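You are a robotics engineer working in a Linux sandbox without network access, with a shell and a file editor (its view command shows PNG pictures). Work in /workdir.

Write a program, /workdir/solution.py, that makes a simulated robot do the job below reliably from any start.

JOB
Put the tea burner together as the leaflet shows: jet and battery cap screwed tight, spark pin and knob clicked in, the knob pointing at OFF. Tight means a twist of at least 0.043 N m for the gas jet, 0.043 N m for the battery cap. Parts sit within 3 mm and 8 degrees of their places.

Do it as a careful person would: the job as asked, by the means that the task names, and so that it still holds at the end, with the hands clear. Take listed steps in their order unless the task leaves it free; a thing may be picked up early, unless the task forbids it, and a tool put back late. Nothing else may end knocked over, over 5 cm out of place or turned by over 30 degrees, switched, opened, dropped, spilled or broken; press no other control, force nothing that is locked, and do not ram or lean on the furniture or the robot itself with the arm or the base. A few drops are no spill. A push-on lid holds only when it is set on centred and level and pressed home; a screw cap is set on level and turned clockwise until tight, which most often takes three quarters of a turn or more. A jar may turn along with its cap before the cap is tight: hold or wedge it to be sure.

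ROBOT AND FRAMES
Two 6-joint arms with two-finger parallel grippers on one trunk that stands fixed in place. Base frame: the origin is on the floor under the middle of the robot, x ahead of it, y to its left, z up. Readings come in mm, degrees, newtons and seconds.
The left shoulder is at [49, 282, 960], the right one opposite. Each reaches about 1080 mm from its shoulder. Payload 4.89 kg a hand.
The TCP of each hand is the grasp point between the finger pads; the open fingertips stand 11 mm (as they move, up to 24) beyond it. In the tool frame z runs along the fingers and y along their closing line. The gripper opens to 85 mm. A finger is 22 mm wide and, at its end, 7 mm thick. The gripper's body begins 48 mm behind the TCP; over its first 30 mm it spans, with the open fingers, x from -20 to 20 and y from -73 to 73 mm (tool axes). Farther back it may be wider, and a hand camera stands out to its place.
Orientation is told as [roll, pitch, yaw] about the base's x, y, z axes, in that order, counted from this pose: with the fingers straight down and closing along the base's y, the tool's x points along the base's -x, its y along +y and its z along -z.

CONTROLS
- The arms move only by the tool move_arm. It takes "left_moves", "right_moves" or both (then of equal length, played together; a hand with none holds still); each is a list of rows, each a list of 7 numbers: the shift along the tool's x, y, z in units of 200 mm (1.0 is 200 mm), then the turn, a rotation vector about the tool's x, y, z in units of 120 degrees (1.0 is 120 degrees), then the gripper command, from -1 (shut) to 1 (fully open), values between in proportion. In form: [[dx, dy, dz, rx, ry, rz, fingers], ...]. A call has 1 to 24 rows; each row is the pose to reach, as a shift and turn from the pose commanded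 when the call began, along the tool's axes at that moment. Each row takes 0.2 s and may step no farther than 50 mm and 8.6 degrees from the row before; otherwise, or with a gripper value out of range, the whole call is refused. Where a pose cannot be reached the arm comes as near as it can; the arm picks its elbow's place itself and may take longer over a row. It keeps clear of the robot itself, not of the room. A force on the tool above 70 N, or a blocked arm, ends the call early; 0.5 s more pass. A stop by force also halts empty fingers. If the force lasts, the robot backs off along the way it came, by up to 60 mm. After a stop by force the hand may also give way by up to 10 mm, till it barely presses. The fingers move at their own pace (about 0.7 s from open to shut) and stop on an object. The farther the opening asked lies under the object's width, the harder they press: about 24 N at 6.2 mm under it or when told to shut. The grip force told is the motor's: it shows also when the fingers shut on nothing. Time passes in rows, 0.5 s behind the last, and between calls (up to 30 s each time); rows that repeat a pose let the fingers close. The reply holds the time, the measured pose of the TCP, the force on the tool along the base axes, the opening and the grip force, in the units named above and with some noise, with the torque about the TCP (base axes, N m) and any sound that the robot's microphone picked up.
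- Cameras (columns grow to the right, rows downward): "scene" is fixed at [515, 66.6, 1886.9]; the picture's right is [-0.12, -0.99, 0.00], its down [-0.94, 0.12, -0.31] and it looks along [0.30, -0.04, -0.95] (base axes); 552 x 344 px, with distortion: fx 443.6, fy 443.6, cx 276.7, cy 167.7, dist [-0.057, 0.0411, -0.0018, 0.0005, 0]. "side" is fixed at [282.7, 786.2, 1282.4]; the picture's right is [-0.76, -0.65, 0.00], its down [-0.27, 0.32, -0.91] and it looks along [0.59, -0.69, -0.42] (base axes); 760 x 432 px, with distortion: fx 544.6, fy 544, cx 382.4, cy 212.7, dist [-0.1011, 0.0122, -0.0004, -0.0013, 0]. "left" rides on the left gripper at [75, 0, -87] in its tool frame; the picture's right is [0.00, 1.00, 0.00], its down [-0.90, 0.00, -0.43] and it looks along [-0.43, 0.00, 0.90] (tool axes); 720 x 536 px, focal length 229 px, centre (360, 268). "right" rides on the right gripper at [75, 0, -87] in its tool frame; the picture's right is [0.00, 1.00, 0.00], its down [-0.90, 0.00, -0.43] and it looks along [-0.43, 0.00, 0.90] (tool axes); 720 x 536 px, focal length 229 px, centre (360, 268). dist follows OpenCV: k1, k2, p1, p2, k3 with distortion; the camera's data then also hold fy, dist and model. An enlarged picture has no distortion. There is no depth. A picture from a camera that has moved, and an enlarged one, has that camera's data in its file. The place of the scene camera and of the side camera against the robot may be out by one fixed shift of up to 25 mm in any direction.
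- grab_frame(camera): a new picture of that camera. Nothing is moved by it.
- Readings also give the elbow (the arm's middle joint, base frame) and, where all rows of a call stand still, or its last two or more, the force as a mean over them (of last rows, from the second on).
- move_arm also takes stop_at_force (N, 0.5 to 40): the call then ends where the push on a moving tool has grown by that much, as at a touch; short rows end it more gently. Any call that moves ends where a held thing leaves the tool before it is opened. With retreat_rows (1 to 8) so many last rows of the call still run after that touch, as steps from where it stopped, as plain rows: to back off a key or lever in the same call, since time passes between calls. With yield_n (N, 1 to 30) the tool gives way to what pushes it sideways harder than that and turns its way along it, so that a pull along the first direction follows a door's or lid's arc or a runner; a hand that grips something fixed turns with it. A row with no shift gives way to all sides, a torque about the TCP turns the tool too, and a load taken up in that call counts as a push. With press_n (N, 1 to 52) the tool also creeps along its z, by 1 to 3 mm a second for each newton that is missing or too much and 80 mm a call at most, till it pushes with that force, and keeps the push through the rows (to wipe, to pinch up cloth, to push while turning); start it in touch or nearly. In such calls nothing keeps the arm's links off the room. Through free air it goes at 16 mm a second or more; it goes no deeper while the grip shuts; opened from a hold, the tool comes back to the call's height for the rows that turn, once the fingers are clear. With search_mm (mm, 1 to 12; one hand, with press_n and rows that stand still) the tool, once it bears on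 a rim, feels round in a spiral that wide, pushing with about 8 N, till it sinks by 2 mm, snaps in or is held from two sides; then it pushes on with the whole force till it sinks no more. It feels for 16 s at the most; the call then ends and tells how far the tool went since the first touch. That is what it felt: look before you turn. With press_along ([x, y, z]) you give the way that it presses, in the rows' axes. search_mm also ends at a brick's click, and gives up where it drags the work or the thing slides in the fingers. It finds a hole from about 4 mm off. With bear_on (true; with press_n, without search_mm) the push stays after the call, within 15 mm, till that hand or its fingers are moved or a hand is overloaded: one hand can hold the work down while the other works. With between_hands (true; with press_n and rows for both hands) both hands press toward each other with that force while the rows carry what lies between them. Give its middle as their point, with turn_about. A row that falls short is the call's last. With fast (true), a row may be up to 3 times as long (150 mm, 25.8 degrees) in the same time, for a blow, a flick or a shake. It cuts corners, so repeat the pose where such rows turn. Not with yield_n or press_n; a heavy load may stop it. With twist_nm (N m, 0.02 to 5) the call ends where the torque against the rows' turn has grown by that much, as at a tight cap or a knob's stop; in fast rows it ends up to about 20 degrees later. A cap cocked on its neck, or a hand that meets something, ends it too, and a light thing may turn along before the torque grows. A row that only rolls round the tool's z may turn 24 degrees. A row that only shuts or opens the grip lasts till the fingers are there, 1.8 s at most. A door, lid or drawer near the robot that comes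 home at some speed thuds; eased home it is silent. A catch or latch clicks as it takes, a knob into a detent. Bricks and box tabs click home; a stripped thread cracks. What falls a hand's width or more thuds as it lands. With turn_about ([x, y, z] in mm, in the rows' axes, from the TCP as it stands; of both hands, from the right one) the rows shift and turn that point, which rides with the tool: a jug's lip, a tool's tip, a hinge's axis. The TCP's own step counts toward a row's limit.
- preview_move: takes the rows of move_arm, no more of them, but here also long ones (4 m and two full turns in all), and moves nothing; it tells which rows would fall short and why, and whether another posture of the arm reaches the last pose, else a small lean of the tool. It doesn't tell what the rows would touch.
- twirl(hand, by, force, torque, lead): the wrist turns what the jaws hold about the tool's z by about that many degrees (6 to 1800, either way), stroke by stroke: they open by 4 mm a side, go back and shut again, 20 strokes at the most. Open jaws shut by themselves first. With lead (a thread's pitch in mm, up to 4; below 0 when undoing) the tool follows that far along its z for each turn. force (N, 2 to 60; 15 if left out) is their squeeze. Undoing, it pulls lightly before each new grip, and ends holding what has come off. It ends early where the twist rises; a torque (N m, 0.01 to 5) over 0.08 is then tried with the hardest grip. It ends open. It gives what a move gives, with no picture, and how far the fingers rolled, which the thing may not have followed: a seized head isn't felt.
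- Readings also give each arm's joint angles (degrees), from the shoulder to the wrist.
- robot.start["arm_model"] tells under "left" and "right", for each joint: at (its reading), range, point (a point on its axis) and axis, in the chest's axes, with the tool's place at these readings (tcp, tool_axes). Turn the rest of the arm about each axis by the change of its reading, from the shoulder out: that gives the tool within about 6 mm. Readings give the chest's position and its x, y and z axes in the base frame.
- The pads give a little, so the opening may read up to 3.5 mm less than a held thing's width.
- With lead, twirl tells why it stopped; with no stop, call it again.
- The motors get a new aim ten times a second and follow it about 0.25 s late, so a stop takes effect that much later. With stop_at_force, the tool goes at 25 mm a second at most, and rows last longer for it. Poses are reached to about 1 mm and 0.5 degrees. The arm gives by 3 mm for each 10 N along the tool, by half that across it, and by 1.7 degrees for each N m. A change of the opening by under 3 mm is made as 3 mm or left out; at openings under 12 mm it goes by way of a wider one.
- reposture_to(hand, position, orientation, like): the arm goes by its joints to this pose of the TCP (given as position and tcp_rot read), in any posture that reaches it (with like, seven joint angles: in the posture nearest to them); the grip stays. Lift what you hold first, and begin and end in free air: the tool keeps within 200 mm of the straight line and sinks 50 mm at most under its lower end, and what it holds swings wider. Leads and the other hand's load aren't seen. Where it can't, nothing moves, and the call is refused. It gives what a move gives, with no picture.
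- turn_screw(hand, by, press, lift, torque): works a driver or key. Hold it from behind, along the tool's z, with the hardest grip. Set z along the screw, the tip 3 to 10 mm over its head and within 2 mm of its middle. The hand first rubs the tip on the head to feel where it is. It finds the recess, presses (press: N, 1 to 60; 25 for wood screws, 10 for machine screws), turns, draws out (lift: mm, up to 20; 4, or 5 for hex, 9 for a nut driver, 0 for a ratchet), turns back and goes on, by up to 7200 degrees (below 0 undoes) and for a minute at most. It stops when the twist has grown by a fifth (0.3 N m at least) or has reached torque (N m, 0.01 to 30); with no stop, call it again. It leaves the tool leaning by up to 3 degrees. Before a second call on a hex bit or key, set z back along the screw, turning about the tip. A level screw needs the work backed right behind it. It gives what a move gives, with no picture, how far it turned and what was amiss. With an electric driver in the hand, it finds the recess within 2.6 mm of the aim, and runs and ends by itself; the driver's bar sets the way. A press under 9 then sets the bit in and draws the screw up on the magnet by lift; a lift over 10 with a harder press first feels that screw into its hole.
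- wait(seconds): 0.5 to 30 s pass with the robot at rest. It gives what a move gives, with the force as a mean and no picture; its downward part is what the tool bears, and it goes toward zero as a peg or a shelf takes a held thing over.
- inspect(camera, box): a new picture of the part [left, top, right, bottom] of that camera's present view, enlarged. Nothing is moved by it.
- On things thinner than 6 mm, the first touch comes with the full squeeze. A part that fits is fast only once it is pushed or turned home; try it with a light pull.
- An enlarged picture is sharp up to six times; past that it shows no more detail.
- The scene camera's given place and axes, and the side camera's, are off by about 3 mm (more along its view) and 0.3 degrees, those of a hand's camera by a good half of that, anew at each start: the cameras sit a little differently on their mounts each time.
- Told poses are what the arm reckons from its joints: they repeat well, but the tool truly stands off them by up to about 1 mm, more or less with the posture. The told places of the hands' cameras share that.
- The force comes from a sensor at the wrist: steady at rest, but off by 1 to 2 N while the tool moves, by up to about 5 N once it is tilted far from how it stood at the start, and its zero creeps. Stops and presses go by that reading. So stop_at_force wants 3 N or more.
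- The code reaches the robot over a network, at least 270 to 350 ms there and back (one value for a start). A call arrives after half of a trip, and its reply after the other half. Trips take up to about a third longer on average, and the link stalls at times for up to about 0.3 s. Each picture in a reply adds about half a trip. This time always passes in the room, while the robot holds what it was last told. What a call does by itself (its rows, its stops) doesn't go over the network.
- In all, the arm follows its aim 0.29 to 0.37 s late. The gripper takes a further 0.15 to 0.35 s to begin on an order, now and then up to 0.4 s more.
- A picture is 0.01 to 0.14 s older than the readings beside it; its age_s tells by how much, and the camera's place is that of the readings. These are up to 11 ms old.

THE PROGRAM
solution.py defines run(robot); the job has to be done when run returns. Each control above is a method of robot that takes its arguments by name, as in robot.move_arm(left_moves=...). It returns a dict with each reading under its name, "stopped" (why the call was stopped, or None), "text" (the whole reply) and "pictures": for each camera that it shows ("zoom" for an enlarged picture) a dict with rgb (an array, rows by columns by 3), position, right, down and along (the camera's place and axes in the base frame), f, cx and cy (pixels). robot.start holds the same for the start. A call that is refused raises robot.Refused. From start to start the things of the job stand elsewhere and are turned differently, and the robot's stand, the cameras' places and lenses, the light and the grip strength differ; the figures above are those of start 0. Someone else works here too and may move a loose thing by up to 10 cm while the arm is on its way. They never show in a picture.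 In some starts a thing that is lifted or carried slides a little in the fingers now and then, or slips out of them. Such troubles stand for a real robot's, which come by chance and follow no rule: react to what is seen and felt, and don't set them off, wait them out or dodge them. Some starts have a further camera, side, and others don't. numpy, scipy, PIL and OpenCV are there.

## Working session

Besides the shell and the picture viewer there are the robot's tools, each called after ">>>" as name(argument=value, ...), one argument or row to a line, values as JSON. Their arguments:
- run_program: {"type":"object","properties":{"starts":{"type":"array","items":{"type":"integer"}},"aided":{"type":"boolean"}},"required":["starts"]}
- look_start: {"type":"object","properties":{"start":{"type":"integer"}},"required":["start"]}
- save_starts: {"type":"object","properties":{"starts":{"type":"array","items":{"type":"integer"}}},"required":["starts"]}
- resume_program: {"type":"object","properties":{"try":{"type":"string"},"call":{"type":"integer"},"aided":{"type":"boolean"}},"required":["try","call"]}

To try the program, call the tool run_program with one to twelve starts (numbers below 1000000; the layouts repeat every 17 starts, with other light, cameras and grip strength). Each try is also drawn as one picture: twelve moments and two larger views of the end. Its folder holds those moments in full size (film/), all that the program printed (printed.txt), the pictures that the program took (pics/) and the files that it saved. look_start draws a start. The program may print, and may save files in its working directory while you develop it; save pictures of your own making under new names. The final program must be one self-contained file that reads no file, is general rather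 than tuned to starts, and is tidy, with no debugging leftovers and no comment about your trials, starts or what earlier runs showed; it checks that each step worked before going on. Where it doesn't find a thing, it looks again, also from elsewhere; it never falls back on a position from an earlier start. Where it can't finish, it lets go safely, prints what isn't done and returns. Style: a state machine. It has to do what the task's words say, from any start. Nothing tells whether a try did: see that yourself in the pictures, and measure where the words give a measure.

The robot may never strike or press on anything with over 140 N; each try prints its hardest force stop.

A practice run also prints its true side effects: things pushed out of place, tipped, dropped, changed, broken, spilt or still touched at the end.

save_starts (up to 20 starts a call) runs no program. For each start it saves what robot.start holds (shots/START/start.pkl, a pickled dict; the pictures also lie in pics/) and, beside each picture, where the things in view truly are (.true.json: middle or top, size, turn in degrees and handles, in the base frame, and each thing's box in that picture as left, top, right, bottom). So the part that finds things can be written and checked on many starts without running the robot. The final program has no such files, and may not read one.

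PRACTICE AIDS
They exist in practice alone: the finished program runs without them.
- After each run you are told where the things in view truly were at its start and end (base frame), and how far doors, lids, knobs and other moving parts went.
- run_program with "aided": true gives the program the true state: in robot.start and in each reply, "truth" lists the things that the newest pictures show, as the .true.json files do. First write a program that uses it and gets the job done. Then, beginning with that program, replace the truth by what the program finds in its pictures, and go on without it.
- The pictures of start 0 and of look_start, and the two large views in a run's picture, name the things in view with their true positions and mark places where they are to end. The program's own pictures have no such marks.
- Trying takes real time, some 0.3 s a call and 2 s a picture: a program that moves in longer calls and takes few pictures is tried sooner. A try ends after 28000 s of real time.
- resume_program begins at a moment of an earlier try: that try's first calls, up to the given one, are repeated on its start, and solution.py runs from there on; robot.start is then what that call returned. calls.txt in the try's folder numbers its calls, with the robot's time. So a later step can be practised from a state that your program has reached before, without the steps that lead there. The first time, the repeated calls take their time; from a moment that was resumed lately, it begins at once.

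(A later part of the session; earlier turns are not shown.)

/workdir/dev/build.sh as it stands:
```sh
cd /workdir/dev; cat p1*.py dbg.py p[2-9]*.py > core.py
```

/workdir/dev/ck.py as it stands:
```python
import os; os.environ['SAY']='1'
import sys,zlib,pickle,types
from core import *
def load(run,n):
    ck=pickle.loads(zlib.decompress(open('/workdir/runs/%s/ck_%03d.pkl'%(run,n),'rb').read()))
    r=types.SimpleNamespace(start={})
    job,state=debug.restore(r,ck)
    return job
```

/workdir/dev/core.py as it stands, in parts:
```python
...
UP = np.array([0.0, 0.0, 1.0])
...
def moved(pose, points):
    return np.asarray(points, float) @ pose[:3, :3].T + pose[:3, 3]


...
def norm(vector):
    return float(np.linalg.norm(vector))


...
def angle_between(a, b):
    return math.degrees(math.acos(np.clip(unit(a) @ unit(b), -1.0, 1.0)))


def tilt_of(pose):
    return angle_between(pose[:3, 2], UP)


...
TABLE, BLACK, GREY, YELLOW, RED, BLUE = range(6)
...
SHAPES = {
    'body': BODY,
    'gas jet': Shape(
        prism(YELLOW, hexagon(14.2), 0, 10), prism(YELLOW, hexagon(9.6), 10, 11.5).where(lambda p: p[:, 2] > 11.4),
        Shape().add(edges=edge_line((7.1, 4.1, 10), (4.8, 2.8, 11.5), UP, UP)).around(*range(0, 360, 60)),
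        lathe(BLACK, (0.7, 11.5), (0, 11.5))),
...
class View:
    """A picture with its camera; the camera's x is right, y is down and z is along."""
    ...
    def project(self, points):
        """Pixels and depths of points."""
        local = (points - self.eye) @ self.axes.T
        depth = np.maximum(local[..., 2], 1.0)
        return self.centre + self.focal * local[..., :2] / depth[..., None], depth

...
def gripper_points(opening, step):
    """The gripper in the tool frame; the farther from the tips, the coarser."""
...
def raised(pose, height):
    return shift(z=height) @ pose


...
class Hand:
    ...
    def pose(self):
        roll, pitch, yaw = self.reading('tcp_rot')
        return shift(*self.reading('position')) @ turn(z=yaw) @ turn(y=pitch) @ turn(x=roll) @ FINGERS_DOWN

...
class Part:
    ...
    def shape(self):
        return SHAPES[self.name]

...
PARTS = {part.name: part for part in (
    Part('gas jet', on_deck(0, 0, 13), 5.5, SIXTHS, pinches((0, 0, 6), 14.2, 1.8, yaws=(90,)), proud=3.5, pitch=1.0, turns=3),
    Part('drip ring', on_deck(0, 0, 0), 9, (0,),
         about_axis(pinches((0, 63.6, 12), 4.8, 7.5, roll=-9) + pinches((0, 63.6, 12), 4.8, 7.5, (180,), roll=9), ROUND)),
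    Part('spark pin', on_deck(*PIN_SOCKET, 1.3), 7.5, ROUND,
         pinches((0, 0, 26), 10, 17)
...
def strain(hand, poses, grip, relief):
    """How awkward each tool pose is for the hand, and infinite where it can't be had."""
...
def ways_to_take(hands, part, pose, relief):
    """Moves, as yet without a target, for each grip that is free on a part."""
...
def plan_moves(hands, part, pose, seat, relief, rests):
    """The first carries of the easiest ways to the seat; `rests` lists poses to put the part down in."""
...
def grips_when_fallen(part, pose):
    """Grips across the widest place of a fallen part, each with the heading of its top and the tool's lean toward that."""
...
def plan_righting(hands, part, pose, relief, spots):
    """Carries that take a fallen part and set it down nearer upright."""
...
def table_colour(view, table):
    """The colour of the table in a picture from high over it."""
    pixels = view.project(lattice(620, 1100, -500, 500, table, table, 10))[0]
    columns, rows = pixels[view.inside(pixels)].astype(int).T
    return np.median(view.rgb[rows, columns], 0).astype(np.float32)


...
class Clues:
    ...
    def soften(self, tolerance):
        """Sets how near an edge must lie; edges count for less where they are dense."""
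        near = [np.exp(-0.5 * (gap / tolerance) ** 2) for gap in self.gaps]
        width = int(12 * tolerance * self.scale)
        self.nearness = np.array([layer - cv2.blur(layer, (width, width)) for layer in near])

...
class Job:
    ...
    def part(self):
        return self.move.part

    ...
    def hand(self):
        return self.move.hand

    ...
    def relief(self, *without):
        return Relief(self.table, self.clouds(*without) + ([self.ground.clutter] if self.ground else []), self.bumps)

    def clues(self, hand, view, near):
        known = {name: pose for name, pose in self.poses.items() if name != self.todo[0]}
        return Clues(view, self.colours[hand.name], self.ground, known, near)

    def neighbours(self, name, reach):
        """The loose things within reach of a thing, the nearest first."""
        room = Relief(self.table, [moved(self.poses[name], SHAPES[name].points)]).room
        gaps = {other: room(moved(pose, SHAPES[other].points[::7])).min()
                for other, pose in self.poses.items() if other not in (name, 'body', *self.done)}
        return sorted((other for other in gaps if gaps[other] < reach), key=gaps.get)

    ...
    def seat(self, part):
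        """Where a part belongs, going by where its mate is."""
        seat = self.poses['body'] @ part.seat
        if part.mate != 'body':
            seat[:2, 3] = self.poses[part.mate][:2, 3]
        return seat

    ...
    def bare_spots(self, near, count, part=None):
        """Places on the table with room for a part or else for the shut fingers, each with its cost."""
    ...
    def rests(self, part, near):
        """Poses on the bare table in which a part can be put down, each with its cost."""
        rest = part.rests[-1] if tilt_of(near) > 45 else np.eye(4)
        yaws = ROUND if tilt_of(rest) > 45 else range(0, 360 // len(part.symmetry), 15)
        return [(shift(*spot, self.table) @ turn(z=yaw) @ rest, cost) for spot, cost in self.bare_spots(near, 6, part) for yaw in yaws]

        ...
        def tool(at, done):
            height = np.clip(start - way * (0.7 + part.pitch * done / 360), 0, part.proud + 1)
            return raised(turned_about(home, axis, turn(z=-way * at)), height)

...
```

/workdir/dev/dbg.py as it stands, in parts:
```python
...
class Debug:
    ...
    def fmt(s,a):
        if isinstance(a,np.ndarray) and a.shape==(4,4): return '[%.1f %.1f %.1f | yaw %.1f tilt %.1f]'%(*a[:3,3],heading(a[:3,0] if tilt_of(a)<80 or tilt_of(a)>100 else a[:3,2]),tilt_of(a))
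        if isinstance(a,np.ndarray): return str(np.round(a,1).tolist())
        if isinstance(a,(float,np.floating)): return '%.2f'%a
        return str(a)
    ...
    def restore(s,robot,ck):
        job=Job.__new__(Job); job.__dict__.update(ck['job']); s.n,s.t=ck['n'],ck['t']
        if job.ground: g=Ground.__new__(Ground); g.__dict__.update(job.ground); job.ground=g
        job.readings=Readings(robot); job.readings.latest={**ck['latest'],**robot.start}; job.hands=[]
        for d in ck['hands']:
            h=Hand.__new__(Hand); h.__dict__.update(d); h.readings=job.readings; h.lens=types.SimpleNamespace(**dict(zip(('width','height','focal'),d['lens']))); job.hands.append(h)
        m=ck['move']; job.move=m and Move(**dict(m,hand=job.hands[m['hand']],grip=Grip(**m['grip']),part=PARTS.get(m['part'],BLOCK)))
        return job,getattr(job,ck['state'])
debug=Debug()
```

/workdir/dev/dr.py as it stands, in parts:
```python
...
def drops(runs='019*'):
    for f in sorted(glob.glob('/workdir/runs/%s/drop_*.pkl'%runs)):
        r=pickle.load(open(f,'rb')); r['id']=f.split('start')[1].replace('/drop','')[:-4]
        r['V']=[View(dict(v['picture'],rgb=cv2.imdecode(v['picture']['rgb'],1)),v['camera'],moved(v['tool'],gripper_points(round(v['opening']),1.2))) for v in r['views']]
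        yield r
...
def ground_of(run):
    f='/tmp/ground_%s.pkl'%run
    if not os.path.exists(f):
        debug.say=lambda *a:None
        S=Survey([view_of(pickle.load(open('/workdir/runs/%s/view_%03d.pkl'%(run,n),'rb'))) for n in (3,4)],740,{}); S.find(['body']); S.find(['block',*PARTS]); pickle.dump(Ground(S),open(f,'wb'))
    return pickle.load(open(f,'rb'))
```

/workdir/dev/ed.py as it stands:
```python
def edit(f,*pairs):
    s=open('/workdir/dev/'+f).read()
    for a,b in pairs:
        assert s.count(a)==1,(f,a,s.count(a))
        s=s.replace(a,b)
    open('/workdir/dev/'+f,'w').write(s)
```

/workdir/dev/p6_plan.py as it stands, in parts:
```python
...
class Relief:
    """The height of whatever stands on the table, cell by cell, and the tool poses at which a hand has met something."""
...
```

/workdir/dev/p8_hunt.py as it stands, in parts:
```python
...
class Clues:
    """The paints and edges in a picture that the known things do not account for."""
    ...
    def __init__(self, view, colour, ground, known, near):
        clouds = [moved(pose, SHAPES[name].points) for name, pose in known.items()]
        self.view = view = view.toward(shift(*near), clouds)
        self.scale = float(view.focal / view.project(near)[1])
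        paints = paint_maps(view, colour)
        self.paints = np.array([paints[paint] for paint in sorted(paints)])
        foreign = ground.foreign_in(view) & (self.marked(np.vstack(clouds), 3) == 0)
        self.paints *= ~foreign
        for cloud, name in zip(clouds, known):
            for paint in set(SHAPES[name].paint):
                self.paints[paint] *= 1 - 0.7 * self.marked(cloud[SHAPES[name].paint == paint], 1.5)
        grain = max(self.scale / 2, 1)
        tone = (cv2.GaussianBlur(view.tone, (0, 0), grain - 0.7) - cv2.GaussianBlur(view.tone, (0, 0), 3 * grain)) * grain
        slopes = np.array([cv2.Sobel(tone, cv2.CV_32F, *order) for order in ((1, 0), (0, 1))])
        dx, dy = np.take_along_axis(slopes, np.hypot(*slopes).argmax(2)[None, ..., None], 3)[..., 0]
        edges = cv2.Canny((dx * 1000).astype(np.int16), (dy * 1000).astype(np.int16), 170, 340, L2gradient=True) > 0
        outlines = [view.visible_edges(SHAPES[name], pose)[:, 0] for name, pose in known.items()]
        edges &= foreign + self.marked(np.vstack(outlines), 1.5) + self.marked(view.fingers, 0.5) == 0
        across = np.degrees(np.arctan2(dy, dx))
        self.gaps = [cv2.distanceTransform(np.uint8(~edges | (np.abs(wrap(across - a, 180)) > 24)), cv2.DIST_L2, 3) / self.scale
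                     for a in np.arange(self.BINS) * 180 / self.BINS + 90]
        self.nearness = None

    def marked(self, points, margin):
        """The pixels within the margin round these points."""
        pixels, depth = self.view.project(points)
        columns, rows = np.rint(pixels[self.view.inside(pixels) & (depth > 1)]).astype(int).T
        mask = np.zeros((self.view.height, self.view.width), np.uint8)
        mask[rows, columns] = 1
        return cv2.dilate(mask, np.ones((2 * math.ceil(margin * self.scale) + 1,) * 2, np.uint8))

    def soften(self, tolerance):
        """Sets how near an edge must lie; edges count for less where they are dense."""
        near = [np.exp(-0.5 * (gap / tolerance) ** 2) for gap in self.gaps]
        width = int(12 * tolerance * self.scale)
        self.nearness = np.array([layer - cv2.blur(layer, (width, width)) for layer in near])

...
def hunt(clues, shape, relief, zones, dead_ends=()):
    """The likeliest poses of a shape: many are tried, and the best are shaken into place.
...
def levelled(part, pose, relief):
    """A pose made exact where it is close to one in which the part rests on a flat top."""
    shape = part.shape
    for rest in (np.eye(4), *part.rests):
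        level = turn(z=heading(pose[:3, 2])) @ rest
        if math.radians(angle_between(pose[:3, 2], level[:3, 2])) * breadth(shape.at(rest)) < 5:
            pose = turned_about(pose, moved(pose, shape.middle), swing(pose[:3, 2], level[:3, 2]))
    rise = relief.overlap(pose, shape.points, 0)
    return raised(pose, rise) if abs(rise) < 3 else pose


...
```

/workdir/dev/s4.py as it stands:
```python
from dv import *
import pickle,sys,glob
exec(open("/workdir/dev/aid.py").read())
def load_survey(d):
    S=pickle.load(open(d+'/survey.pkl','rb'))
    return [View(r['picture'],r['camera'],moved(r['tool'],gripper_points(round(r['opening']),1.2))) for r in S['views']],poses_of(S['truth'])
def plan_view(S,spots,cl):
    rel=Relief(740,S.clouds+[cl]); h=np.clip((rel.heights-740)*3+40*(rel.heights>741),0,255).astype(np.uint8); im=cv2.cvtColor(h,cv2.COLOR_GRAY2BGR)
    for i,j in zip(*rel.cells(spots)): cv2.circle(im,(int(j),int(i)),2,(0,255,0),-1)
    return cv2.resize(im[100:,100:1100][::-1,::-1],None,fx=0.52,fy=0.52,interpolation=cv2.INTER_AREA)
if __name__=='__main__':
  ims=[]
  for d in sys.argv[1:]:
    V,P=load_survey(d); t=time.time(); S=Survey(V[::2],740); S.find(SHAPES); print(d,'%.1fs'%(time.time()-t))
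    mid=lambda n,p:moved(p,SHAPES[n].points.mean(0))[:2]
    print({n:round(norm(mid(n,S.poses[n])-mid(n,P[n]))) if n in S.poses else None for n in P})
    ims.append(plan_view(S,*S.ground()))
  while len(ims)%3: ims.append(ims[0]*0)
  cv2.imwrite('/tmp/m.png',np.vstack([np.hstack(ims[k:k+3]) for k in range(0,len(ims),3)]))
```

View /tmp/m.jpg

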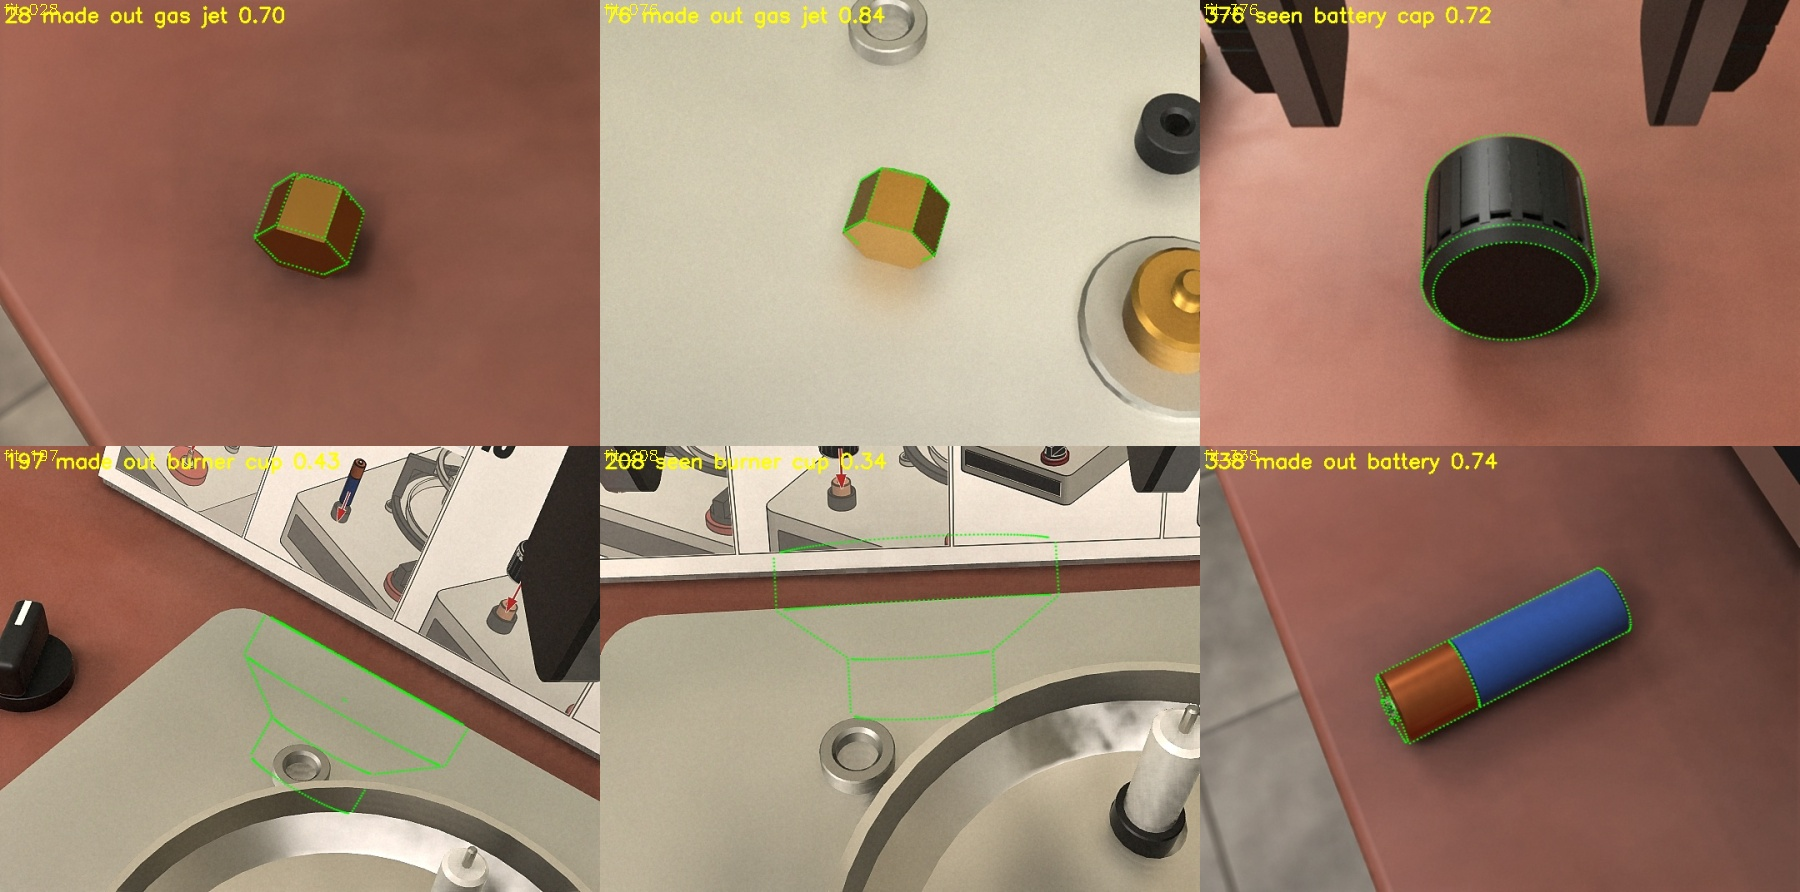

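```bash
cd /workdir/runs; python - <<'E'
import cv2
im=cv2.imread('024_start40/survey_156.jpg'); print(im.shape)
a=cv2.imread('024_start40/fit_161.jpg'); b=cv2.imread('024_start40/fit_188.jpg')
import numpy as np
h=600
ims=[cv2.resize(x,(int(x.shape[1]*h/x.shape[0]),h)) for x in (im[:,im.shape[1]//2:],a)]
cv2.imwrite('/tmp/m.jpg',np.hstack(ims))
E
```

```text
(536, 1440, 3)
```

View /tmp/m.jpg

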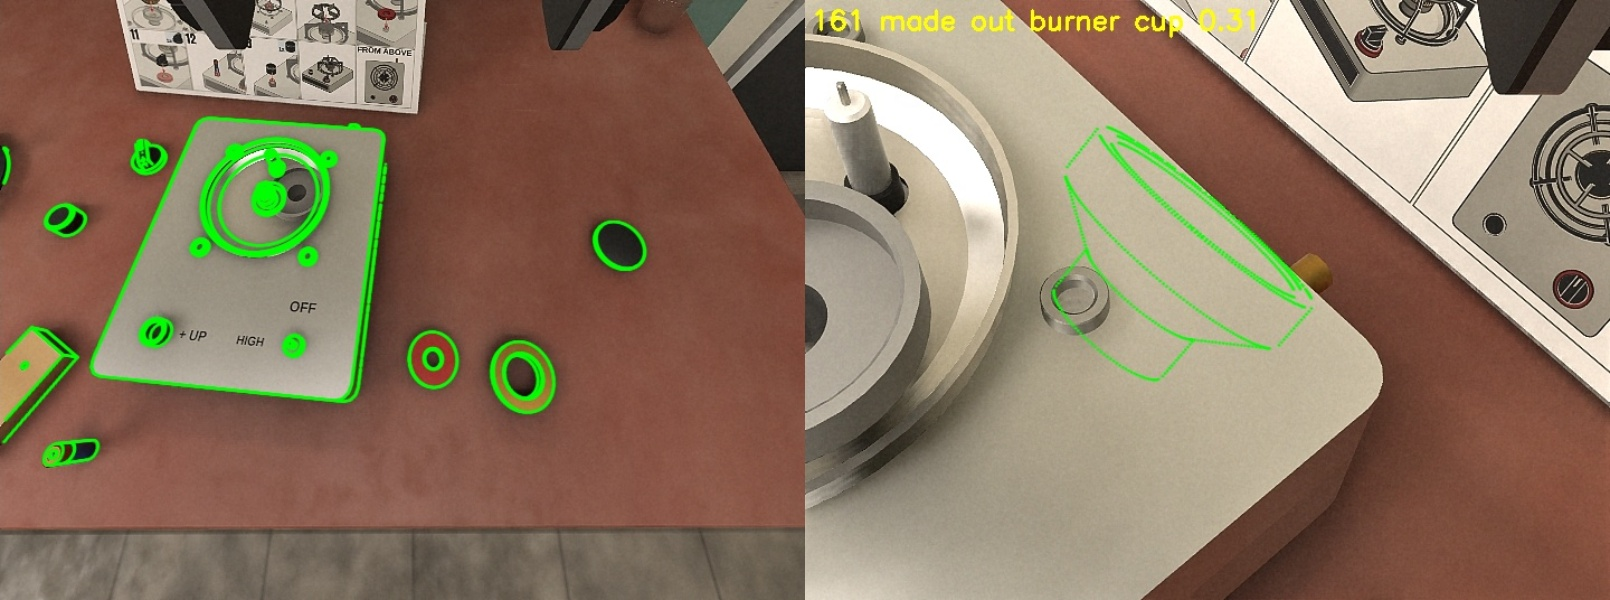

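```bash
cd /workdir/dev; cat > u1.py <<'E'
from ck import *
import time
for run,n in (('024_start36',28),('024_start38',368),('024_start46',338)):
    job=load(run,n); part=PARTS[job.todo[0]]; pose=job.poses[part.name]; relief=job.relief(part.name)
    print(run,n,part.name,debug.fmt(pose),job.neighbours(part.name,60), 'body',debug.fmt(job.poses['body']))
    ok=[(round(lean),h.name[0],round(float(strain(h,(pose@grip.tool)[None],grip,relief)[0]),1)) for grip,yaw,lean in grips_when_fallen(part,pose) for h in job.hands if np.isfinite(strain(h,(pose@grip.tool)[None],grip,relief)[0]) and grip.cost==0]
    print(ok)
    print([(s.tolist(),round(c,1)) for s,c in job.bare_spots(pose,6,part)])
    t=time.time(); print(len(plan_righting(job.hands,part,pose,relief,list(job.bare_spots(pose,3,part)))),time.time()-t)
    picks=list(ways_to_take(job.hands,part,pose,relief)); print('picks',[(m.hand.name[0],round(m.cost,1),round(180-tilt_of(m.source@m.grip.tool))) for m in picks])
    pl=list(ways_to_take(job.hands,part,job.seat(part),relief)); print('places',[(m.hand.name[0],round(m.cost,1),round(180-tilt_of(m.source@m.grip.tool)),round(angle_between(m.grip.tool[:3,2],-UP))) for m in pl if m.grip.cost==0])
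    t=time.time(); print(len(plan_moves(job.hands,part,pose,job.seat(part),relief,job.rests(part,pose))),time.time()-t)
E
python u1.py 2>&1 | cut -c1-700
```

```text
024_start36 28 gas jet [654.4 -144.1 746.9 | yaw 35.8 tilt 89.3] [] body [856.7 51.8 739.8 | yaw -0.1 tilt 0.0]
[(0, 'l', 1.0), (0, 'r', 0.0), (0, 'l', 1.4), (0, 'r', 1.5), (18, 'l', 1.0), (18, 'r', 0.8), (-18, 'l', 2.9), (-18, 'r', 2.2), (-18, 'l', 2.6), (-18, 'r', 0.8), (-36, 'l', 6.0), (-36, 'r', 4.7), (-36, 'l', 5.7), (-36, 'r', 3.3), (-45, 'l', 8.1), (-45, 'r', 6.5), (-45, 'l', 9.4), (-45, 'r', 6.6), (-54, 'l', 10.6), (-54, 'r', 8.8)]
[([680.0, -140.0], np.float64(0.1)), ([820.0, -240.0], np.float64(0.8)), ([680.0, -400.0], np.float64(1.0)), ([840.0, -340.0], np.float64(1.1)), ([780.0, -420.0], np.float64(1.2)), ([680.0, -240.0], np.float64(1.3))]
0 0.1744062900543213
picks []
places [('l', np.float64(3.3), 0, 0), ('l', np.float64(4.0), 6, 6), ('l', np.float64(3.4), 6, 6), ('l', np.float64(4.3), 12, 12), ('l', np.float64(3.7), 12, 12), ('l', np.float64(4.7), 18, 18), ('l', np.float64(4.1), 18, 18), ('l', np.float64(5.5), 25, 25), ('l', np.float64(4.9), 25, 25), ('l', np.float64(6.6), 33, 33), ('l', np.float64(6.0), 33, 33), ('r', np.float64(4.6), 6, 6), ('r', np.float64(5.6), 12, 12), ('r', np.float64(3.7), 12, 12), ('r', np.float64(5.0), 18, 18), ('r', np.float64(4.1), 18, 18), ('r', np.float64(5.5), 25, 25), ('r', np.float64(4.9), 25, 25), ('r', np.float64(6.7), 33, 33), ('r', np.float64(6.0), 33, 33)]
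0 0.09859848022460938
024_start38 368 battery cap [899.7 150.5 755.1 | yaw -89.2 tilt 88.8] [] body [897.8 -75.7 740.1 | yaw -2.1 tilt 0.0]
[(0, 'l', 0.4), (0, 'l', 0.6), (18, 'l', 2.8), (-18, 'l', 1.4), (-18, 'l', 1.2), (-36, 'l', 3.7), (-36, 'l', 3.7), (-45, 'l', 5.5), (-45, 'l', 5.6), (-54, 'l', 7.7)]
[([900.0, 140.0], np.float64(0.0)), ([920.0, 240.0], np.float64(0.4)), ([1000.0, 160.0], np.float64(0.4)), ([840.0, 300.0], np.float64(0.6)), ([1020.0, 260.0], np.float64(0.7)), ([940.0, 340.0], np.float64(0.8))]
0 0.15845346450805664
picks []
places [('l', np.float64(0.8), 0, 0), ('l', np.float64(0.9), 6, 6), ('l', np.float64(0.9), 6, 6), ('l', np.float64(1.2), 12, 12), ('l', np.float64(1.2), 12, 12), ('l', np.float64(1.7), 18, 18), ('l', np.float64(1.6), 18, 18), ('l', np.float64(2.5), 25, 25), ('l', np.float64(2.4), 25, 25), ('l', np.float64(3.8), 33, 33), ('l', np.float64(3.5), 33, 33), ('r', np.float64(0.8), 0, 0), ('r', np.float64(0.9), 6, 6), ('r', np.float64(0.9), 6, 6), ('r', np.float64(1.2), 12, 12), ('r', np.float64(1.2), 12, 12), ('r', np.float64(1.7), 18, 18), ('r', np.float64(1.6), 18, 18), ('r', np.float64(2.7), 25, 25), ('r', np.float64(2.4), 25, 25), ('r', np.float64(4.0), 33, 33), ('r', np.float64(3.5), 33, 33)]
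0 0.4177219867706299
024_start46 338 battery [674.0 -3.4 746.9 | yaw -176.7 tilt 90.0] [] body [879.3 -70.0 739.8 | yaw -3.8 tilt 0.0]
[(0, 'l', 1.4), (0, 'r', 1.5), (0, 'l', 0.0), (0, 'r', 0.0), (18, 'l', 2.1), (18, 'r', 2.3), (-18, 'l', 2.3), (-18, 'r', 2.3), (18, 'l', 0.9), (18, 'r', 0.8), (36, 'l', 4.6), (36, 'r', 4.7), (36, 'l', 3.3), (36, 'r', 3.3), (45, 'l', 6.4), (45, 'r', 6.6), (45, 'l', 6.6), (45, 'r', 6.6), (54, 'l', 8.7), (54, 'r', 8.8)]
[([680.0, 260.0], np.float64(1.1)), ([680.0, -280.0], np.float64(1.1)), ([820.0, 240.0], np.float64(1.1)), ([780.0, -280.0], np.float64(1.2)), ([760.0, 320.0], np.float64(1.3)), ([920.0, 240.0], np.float64(1.4))]
24 1.5190174579620361
picks [('l', np.float64(1.6), 6), ('l', np.float64(3.1), 6), ('l', np.float64(0.3), 6), ('l', np.float64(1.8), 6), ('l', np.float64(2.4), 19), ('l', np.float64(3.9), 19), ('l', np.float64(1.1), 19), ('l', np.float64(2.6), 19), ('l', np.float64(1.1), 19), ('l', np.float64(2.6), 19), ('l', np.float64(4.8), 36), ('l', np.float64(6.3), 36), ('l', np.float64(3.5), 36), ('l', np.float64(5.0), 36), ('l', np.float64(6.6), 45), ('l', np.float64(8.1), 45), ('l', np.float64(6.9), 45), ('l', np.float64(8.4), 45), ('l', np.float64(8.9), 54), ('l', np.float64(10.4), 54), ('r', np.float64(1.7), 6), ('r', np.float64(3.2), 6), ('r', np.float64(0.3), 6), ('r', np.float64(1.8), 6), ('r', np.float64(2.5), 19), 
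places [('l', np.float64(0.0), 0, 0), ('l', np.float64(0.1), 6, 6), ('l', np.float64(0.1), 6, 6), ('l', np.float64(0.4), 12, 12), ('l', np.float64(0.4), 12, 12), ('l', np.float64(0.9), 18, 18), ('l', np.float64(0.8), 18, 18), ('l', np.float64(1.7), 25, 25), ('l', np.float64(1.6), 25, 25), ('l', np.float64(3.0), 33, 33), ('l', np.float64(2.7), 33, 33), ('r', np.float64(0.0), 0, 0), ('r', np.float64(0.1), 6, 6), ('r', np.float64(0.1), 6, 6), ('r', np.float64(0.4), 12, 12), ('r', np.float64(0.4), 12, 12), ('r', np.float64(0.9), 18, 18), ('r', np.float64(0.8), 18, 18), ('r', np.float64(1.9), 25, 25), ('r', np.float64(1.6), 25, 25), ('r', np.float64(3.4), 33, 33), ('r', np.float64(2.7), 33, 33)]
0 1.6854772567749023
```

```bash
cd /workdir/dev; cat t18.py; cat vw.py | head -30; ls ../runs/019*/drop_*.pkl | wc -l; ls ../runs/024_start40/view_15* ../runs/024_start40/ck_15*
```

```text
from dr import *
sel=sys.argv[1:]
for r in drops():
    if len(r['V'])<4 or (sel and not any(r['id'].startswith(s) or s in r['name'] for s in sel)): continue
    t=r['truth']; name=r['name']; S=SHAPES[name]; known={k:v for k,v in r['poses'].items() if k!=name}
    G=ground_of('019_start'+r['id'][:2]); rel=Relief(r['table'],[moved(p,SHAPES[n].points) for n,p in known.items()])
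    col=[table_colour(v,r['table']) for v in r['V'][:2]]; t0=time.time()
    at=(r['tool']@r['held'])[:3,3]
    C=[Clues(v,c,G,known,np.array([*at[:2],r['table']+30])) for v,c in zip(r['V'],col)]
    lead=hunt(C,S,rel,[(at,90,60000)])[0]; e1=norm(moved(lead,S.middle)-t['centre'])
    if e1>20: lead=shift(*np.array(t['centre'])-S.middle+5)
    c=col[r['views'][2]['hand']=='right']
    p,s=make_out([Clues(v,c,G,known,moved(lead,S.middle)) for v in r['V'][2:]],PARTS[name],rel,lead)
    print(r['id'],'%-12s'%name,'t%3d'%t['tilt'],'| lead %3d | %4.1f/%3d %.2f'%(e1,norm(moved(p,S.middle)-t['centre']),tilt_of(p),s),'%.0fs'%(time.time()-t0),flush=True)
    cv2.imwrite('/tmp/h_%s.jpg'%r['id'],over(r['V'][2],[(S,p)],380)); pickle.dump(p,open('/tmp/h_%s.pkl'%r['id'],'wb'))
from s4 import *
def views(name,labels=('seen','held','check'),runs='0*'):
    for f in sorted(glob.glob('/workdir/runs/%s/view_*.pkl'%runs)):
        r=pickle.load(open(f,'rb'))
        for label,n,p,score,before in r['fits']:
            if n==name and label in labels:
                pic=dict(r['picture'],rgb=cv2.imdecode(r['picture']['rgb'],1))
                v=View(pic,r['camera'],moved(r['tool'],gripper_points(round(r['opening']),1.2)))
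                yield f[14:],label,v,p,score,before,r
def over(view,items,out=600,gain=1.6,pad=1.15,past=()):
    P=np.vstack([moved(p,s.points[::9]) for s,p in items]); uv=view.project(P)[0]; uv=uv[view.inside(uv)]
    lo,hi=uv.min(0),uv.max(0); c=(lo+hi)/2; r=(hi-lo).max()/2*pad+4; k=out/2/r
    M=np.array([[-k,0,out/2+k*c[0]],[0,-k,out/2+k*c[1]]])
    im=cv2.warpAffine(np.clip(255*(view.rgb[...,::-1]/255)**(1/gain),0,255).astype(np.uint8),M,(out,out),flags=cv2.INTER_CUBIC)
    for (s,p),col in zip(items,[(0,255,0),(0,0,255),(255,255,0)]*9):
        e=view.toward(p,past).visible_edges(s,p)[:,0]
        for u in view.project(e)[0]@M[:,:2].T+M[:,2]:
            cv2.circle(im,(int(u[0]*16),int(u[1]*16)),14,col,-1,cv2.LINE_AA,4)
    return im
40
../runs/024_start40/ck_150.pkl
../runs/024_start40/ck_152.pkl
../runs/024_start40/ck_156.pkl
../runs/024_start40/view_155.pkl
../runs/024_start40/view_156.pkl
```

```bash
cd /workdir/dev; cat > u2.py <<'E'
from ck import *
def view_of(v): return View(dict(v['picture'],rgb=cv2.imdecode(v['picture']['rgb'],1)),v['camera'],moved(v['tool'],gripper_points(round(v['opening']),1.2)))
run='024_start40'; job=load(run,156); R=[pickle.load(open('/workdir/runs/%s/view_%03d.pkl'%(run,n),'rb')) for n in (155,156)]
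V=[view_of(r) for r in R]; t=R[1]['truth']['burner cup']; print(t, job.lost_at, debug.fmt(job.poses['body']), R[1]['truth']['tea burner body'])
C=[job.clues(h,v,np.append(job.lost_at[:2],770)) for h,v in zip(job.hands,V)]
ims=[]
for c in C:
    c.soften(1.0); u=c.view.project(np.array(t['centre']))[0].astype(int); sl=np.s_[max(u[1]-110,0):u[1]+110,max(u[0]-130,0):u[0]+130]
    e=np.uint8(np.min(c.gaps,0)==0)*255
    row=[c.view.rgb[...,::-1][sl],cv2.cvtColor(np.uint8(c.paints[GREY]*255)[sl],cv2.COLOR_GRAY2BGR),cv2.cvtColor(e[sl],cv2.COLOR_GRAY2BGR)]
    ims.append(np.hstack([cv2.resize(x[::-1,::-1],(520,440),interpolation=cv2.INTER_NEAREST) for x in row])); print(c.scale)
cv2.imwrite('/tmp/m.jpg',np.vstack(ims))
E
python u2.py 2>&1 | cut -c1-700
```

```text
{'name': 'burner cup', 'centre': [873.0, -142.0, 829.0], 'size': [58.0, 58.0, 33.0], 'yaw': 45.0, 'tilt': 0, 'foot_top_z': [812.0, 845.0]} [ 878.71123626 -104.99308426  873.87953382] [878.4 -105.1 739.3 | yaw -4.5 tilt 0.0] {'name': 'tea burner body', 'centre': [854.0, -104.0, 785.0], 'size': [230.0, 295.0, 90.0], 'yaw': -95.0, 'tilt': 0, 'foot_top_z': [740.0, 830.0]}
0.7687539303772788
0.7674311995056604
```

View /tmp/m.jpg

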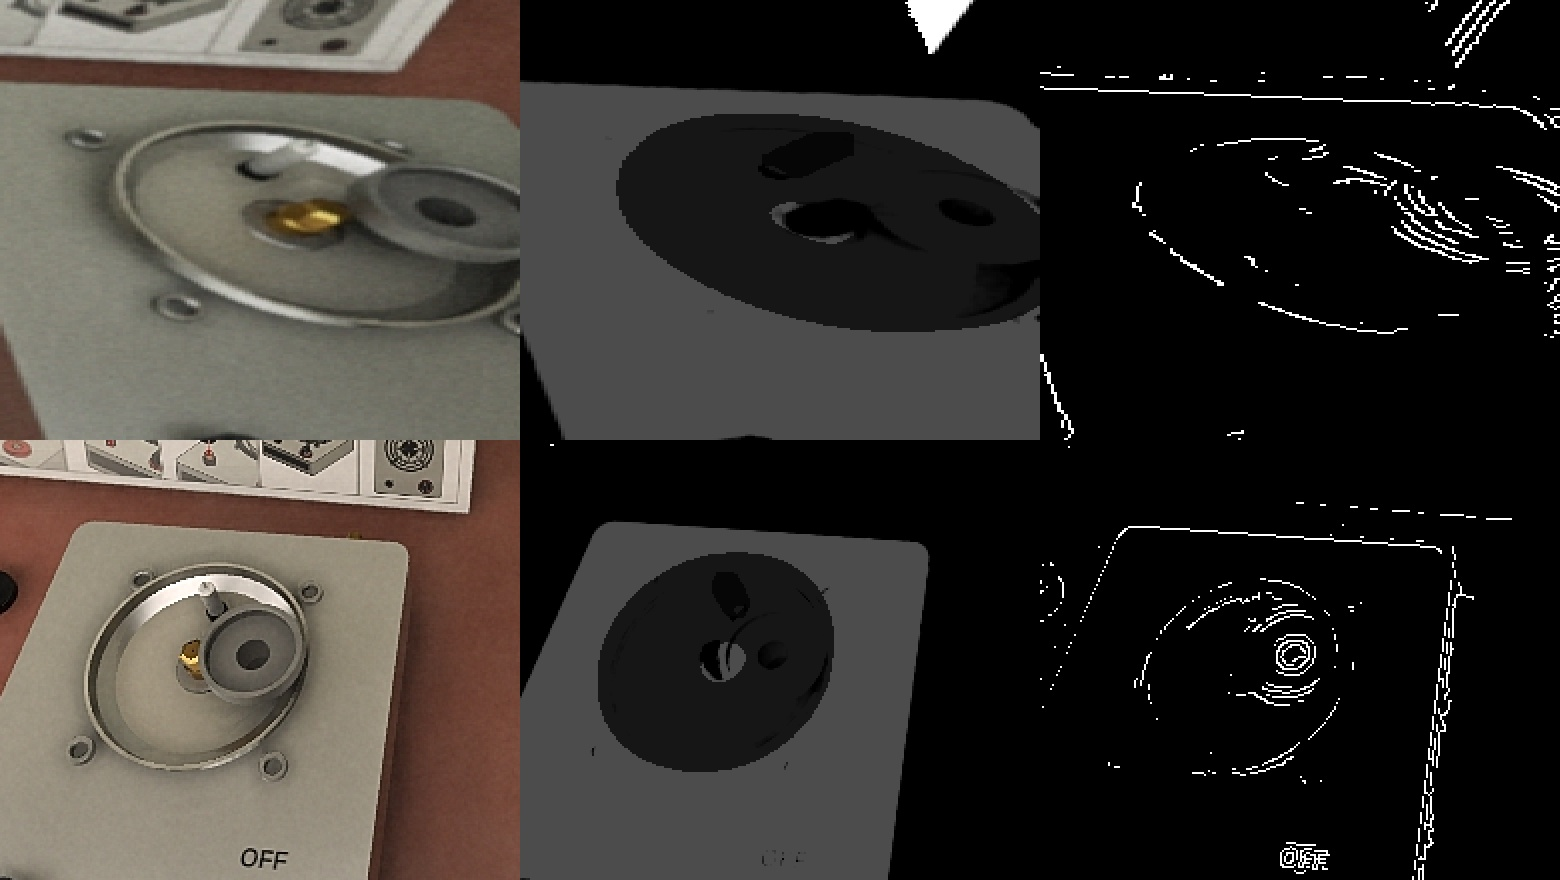

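```bash
cd /workdir/dev; cp p8_hunt.py old/p8_hunt_c.py; cp p6_plan.py old/p6_plan_c.py; cp p9_job.py old/p9_job_c.py; cat > hb.py <<'E'
"""hunt benchmark on recorded drops: hb.py 0|1"""
from dr import *
import zlib,re,types
def load(run,n):
    ck=pickle.loads(zlib.decompress(open('/workdir/runs/%s/ck_%03d.pkl'%(run,n),'rb').read()))
    return debug.restore(types.SimpleNamespace(start={}),ck)[0]
def cases():
    for r in drops():
        if len(r['V'])<4: continue
        name=r['name']; known={k:v for k,v in r['poses'].items() if k!=name}
        yield r['id'],name,r['truth'],known,ground_of('019_start'+r['id'][:2]),r['table'],r['V'][:2],(r['tool']@r['held'])[:3,3]
    for f in sorted(glob.glob('/workdir/runs/02[1-9]*/log.txt')+glob.glob('/workdir/runs/03*/log.txt')):
        run=f.split('/')[3]; last=None
        for m in re.finditer(r'^ *(\d+) +[\d.]+ LEAD (.*?) \[',open(f).read(),re.M):
            n=int(m[1]); name=m[2]
            if name==last: continue
            last=name
            try: job=load(run,n); R=[pickle.load(open('/workdir/runs/%s/view_%03d.pkl'%(run,k),'rb')) for k in (n-1,n)]
            except Exception as e: continue
            t=R[1]['truth'].get({'trivet':'tea pan trivet'}.get(name,name))
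            if t is None: continue
            yield run[:3]+run[9:]+'_%d'%n,name,t,{k:v for k,v in job.poses.items() if k!=name},job.ground,job.table,[view_of(r) for r in R],job.lost_at
if __name__=='__main__':
    debug.say=lambda *a:None; bad=[]; N=0; t0=time.time()
    for k,(id,name,t,known,G,table,V,at) in enumerate(cases()):
        if k%2!=int(sys.argv[1]): continue
        S=SHAPES[name]; rel=Relief(table,[moved(p,SHAPES[n].points) for n,p in known.items()])
        C=[Clues(v,table_colour(v,table),G,known,np.array([*at[:2],table+30])) for v in V]
        L=hunt(C,S,rel,[(at,90,60000)]); e=[norm(moved(p,S.middle)-t['centre']) for p in L]; N+=1
        if e[0]>15: bad.append('%s %s z%d d%d e%s'%(id,name,t['centre'][2],norm((at-t['centre'])[:2]),np.round(e).astype(int).tolist()))
    print(len(bad),'of',N,'%.0fs'%(time.time()-t0)); print('\n'.join(bad))
E
sh build.sh; export OMP_NUM_THREADS=1; (python hb.py 0 > /tmp/hb0 2>&1 & python hb.py 1 > /tmp/hb1 2>&1; wait); cat /tmp/hb0 /tmp/hb1
```

```text
4 of 29 324s
26_03 spark pin z745 d40 e[18, 3, 13, 5, 10]
27_02 drip ring z764 d81 e[35, 5, 8, 20, 17]
31_02 drip ring z748 d105 e[25, 15, 8, 28]
02440_156 burner cup z829 d37 e[73, 110, 118, 73, 95]
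4 of 29 323s
25_02 drip ring z754 d83 e[39, 5, 17, 17]
26_02 drip ring z769 d85 e[24, 12, 22, 21, 12]
27_03 spark pin z745 d40 e[16, 2, 9, 4, 13]
02228_28 gas jet z746 d6 e[30, 31, 30, 28, 31]
```

```bash
cd /workdir/dev; python - <<'E'
from ed import edit
edit('p8_hunt.py',
("""        self.paints *= ~foreign
        for cloud, name in zip(clouds, known):
            for paint in set(SHAPES[name].paint):
                self.paints[paint] *= 1 - 0.7 * self.marked(cloud[SHAPES[name].paint == paint], 1.5)
        grain = max(self.scale / 2, 1)
        tone = (cv2.GaussianBlur(view.tone, (0, 0), grain - 0.7) - cv2.GaussianBlur(view.tone, (0, 0), 3 * grain)) * grain
        slopes = np.array([cv2.Sobel(tone, cv2.CV_32F, *order) for order in ((1, 0), (0, 1))])
""","""        for paint, layer in enumerate(self.paints):
            alike = np.vstack([cloud[SHAPES[name].paint == paint] for cloud, name in zip(clouds, known)])
            layer *= ~foreign * (1 - 0.7 * self.marked(alike, 1.5))
        grain = max(self.scale / 2, 1)
        sharp, soft = (np.array([cv2.Sobel(cv2.GaussianBlur(view.tone, (0, 0), blur), cv2.CV_32F, *order) for order in ((1, 0), (0, 1))])
                       for blur in (grain - 0.7, 3 * grain))
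        slopes = (sharp - soft) * grain * (np.hypot(*sharp) > np.hypot(*soft))
"""),
("np.exp(-0.5 * (gap / tolerance) ** 2) for gap in self.gaps","np.exp(-0.5 * np.minimum(gap / tolerance, 9) ** 2) for gap in self.gaps"),
("cv2.DIST_L2, 3) / self.scale\n","cv2.DIST_L2, 3).clip(0, 999) / self.scale\n"),
("return raised(pose, rise) if abs(rise) < 3 else pose","return raised(pose, rise) if abs(rise) < 5 else pose"))
edit('p8_hunt.py',("np.minimum(gap / tolerance, 9)","(gap / tolerance)"))
E
sh build.sh; export OMP_NUM_THREADS=1; (python hb.py 0 > /tmp/hb0 2>&1 & python hb.py 1 > /tmp/hb1 2>&1; wait); cat /tmp/hb0 /tmp/hb1; python u2.py >/dev/null
```

```text
4 of 29 329s
26_03 spark pin z745 d40 e[18, 8, 4, 1, 10]
27_02 drip ring z764 d81 e[16, 7, 26, 27]
31_02 drip ring z748 d105 e[16, 26, 27, 7]
02440_156 burner cup z829 d37 e[20, 17, 156, 9, 10]
1 of 29 328s
02228_28 gas jet z746 d6 e[30, 29, 30, 30, 31]
```

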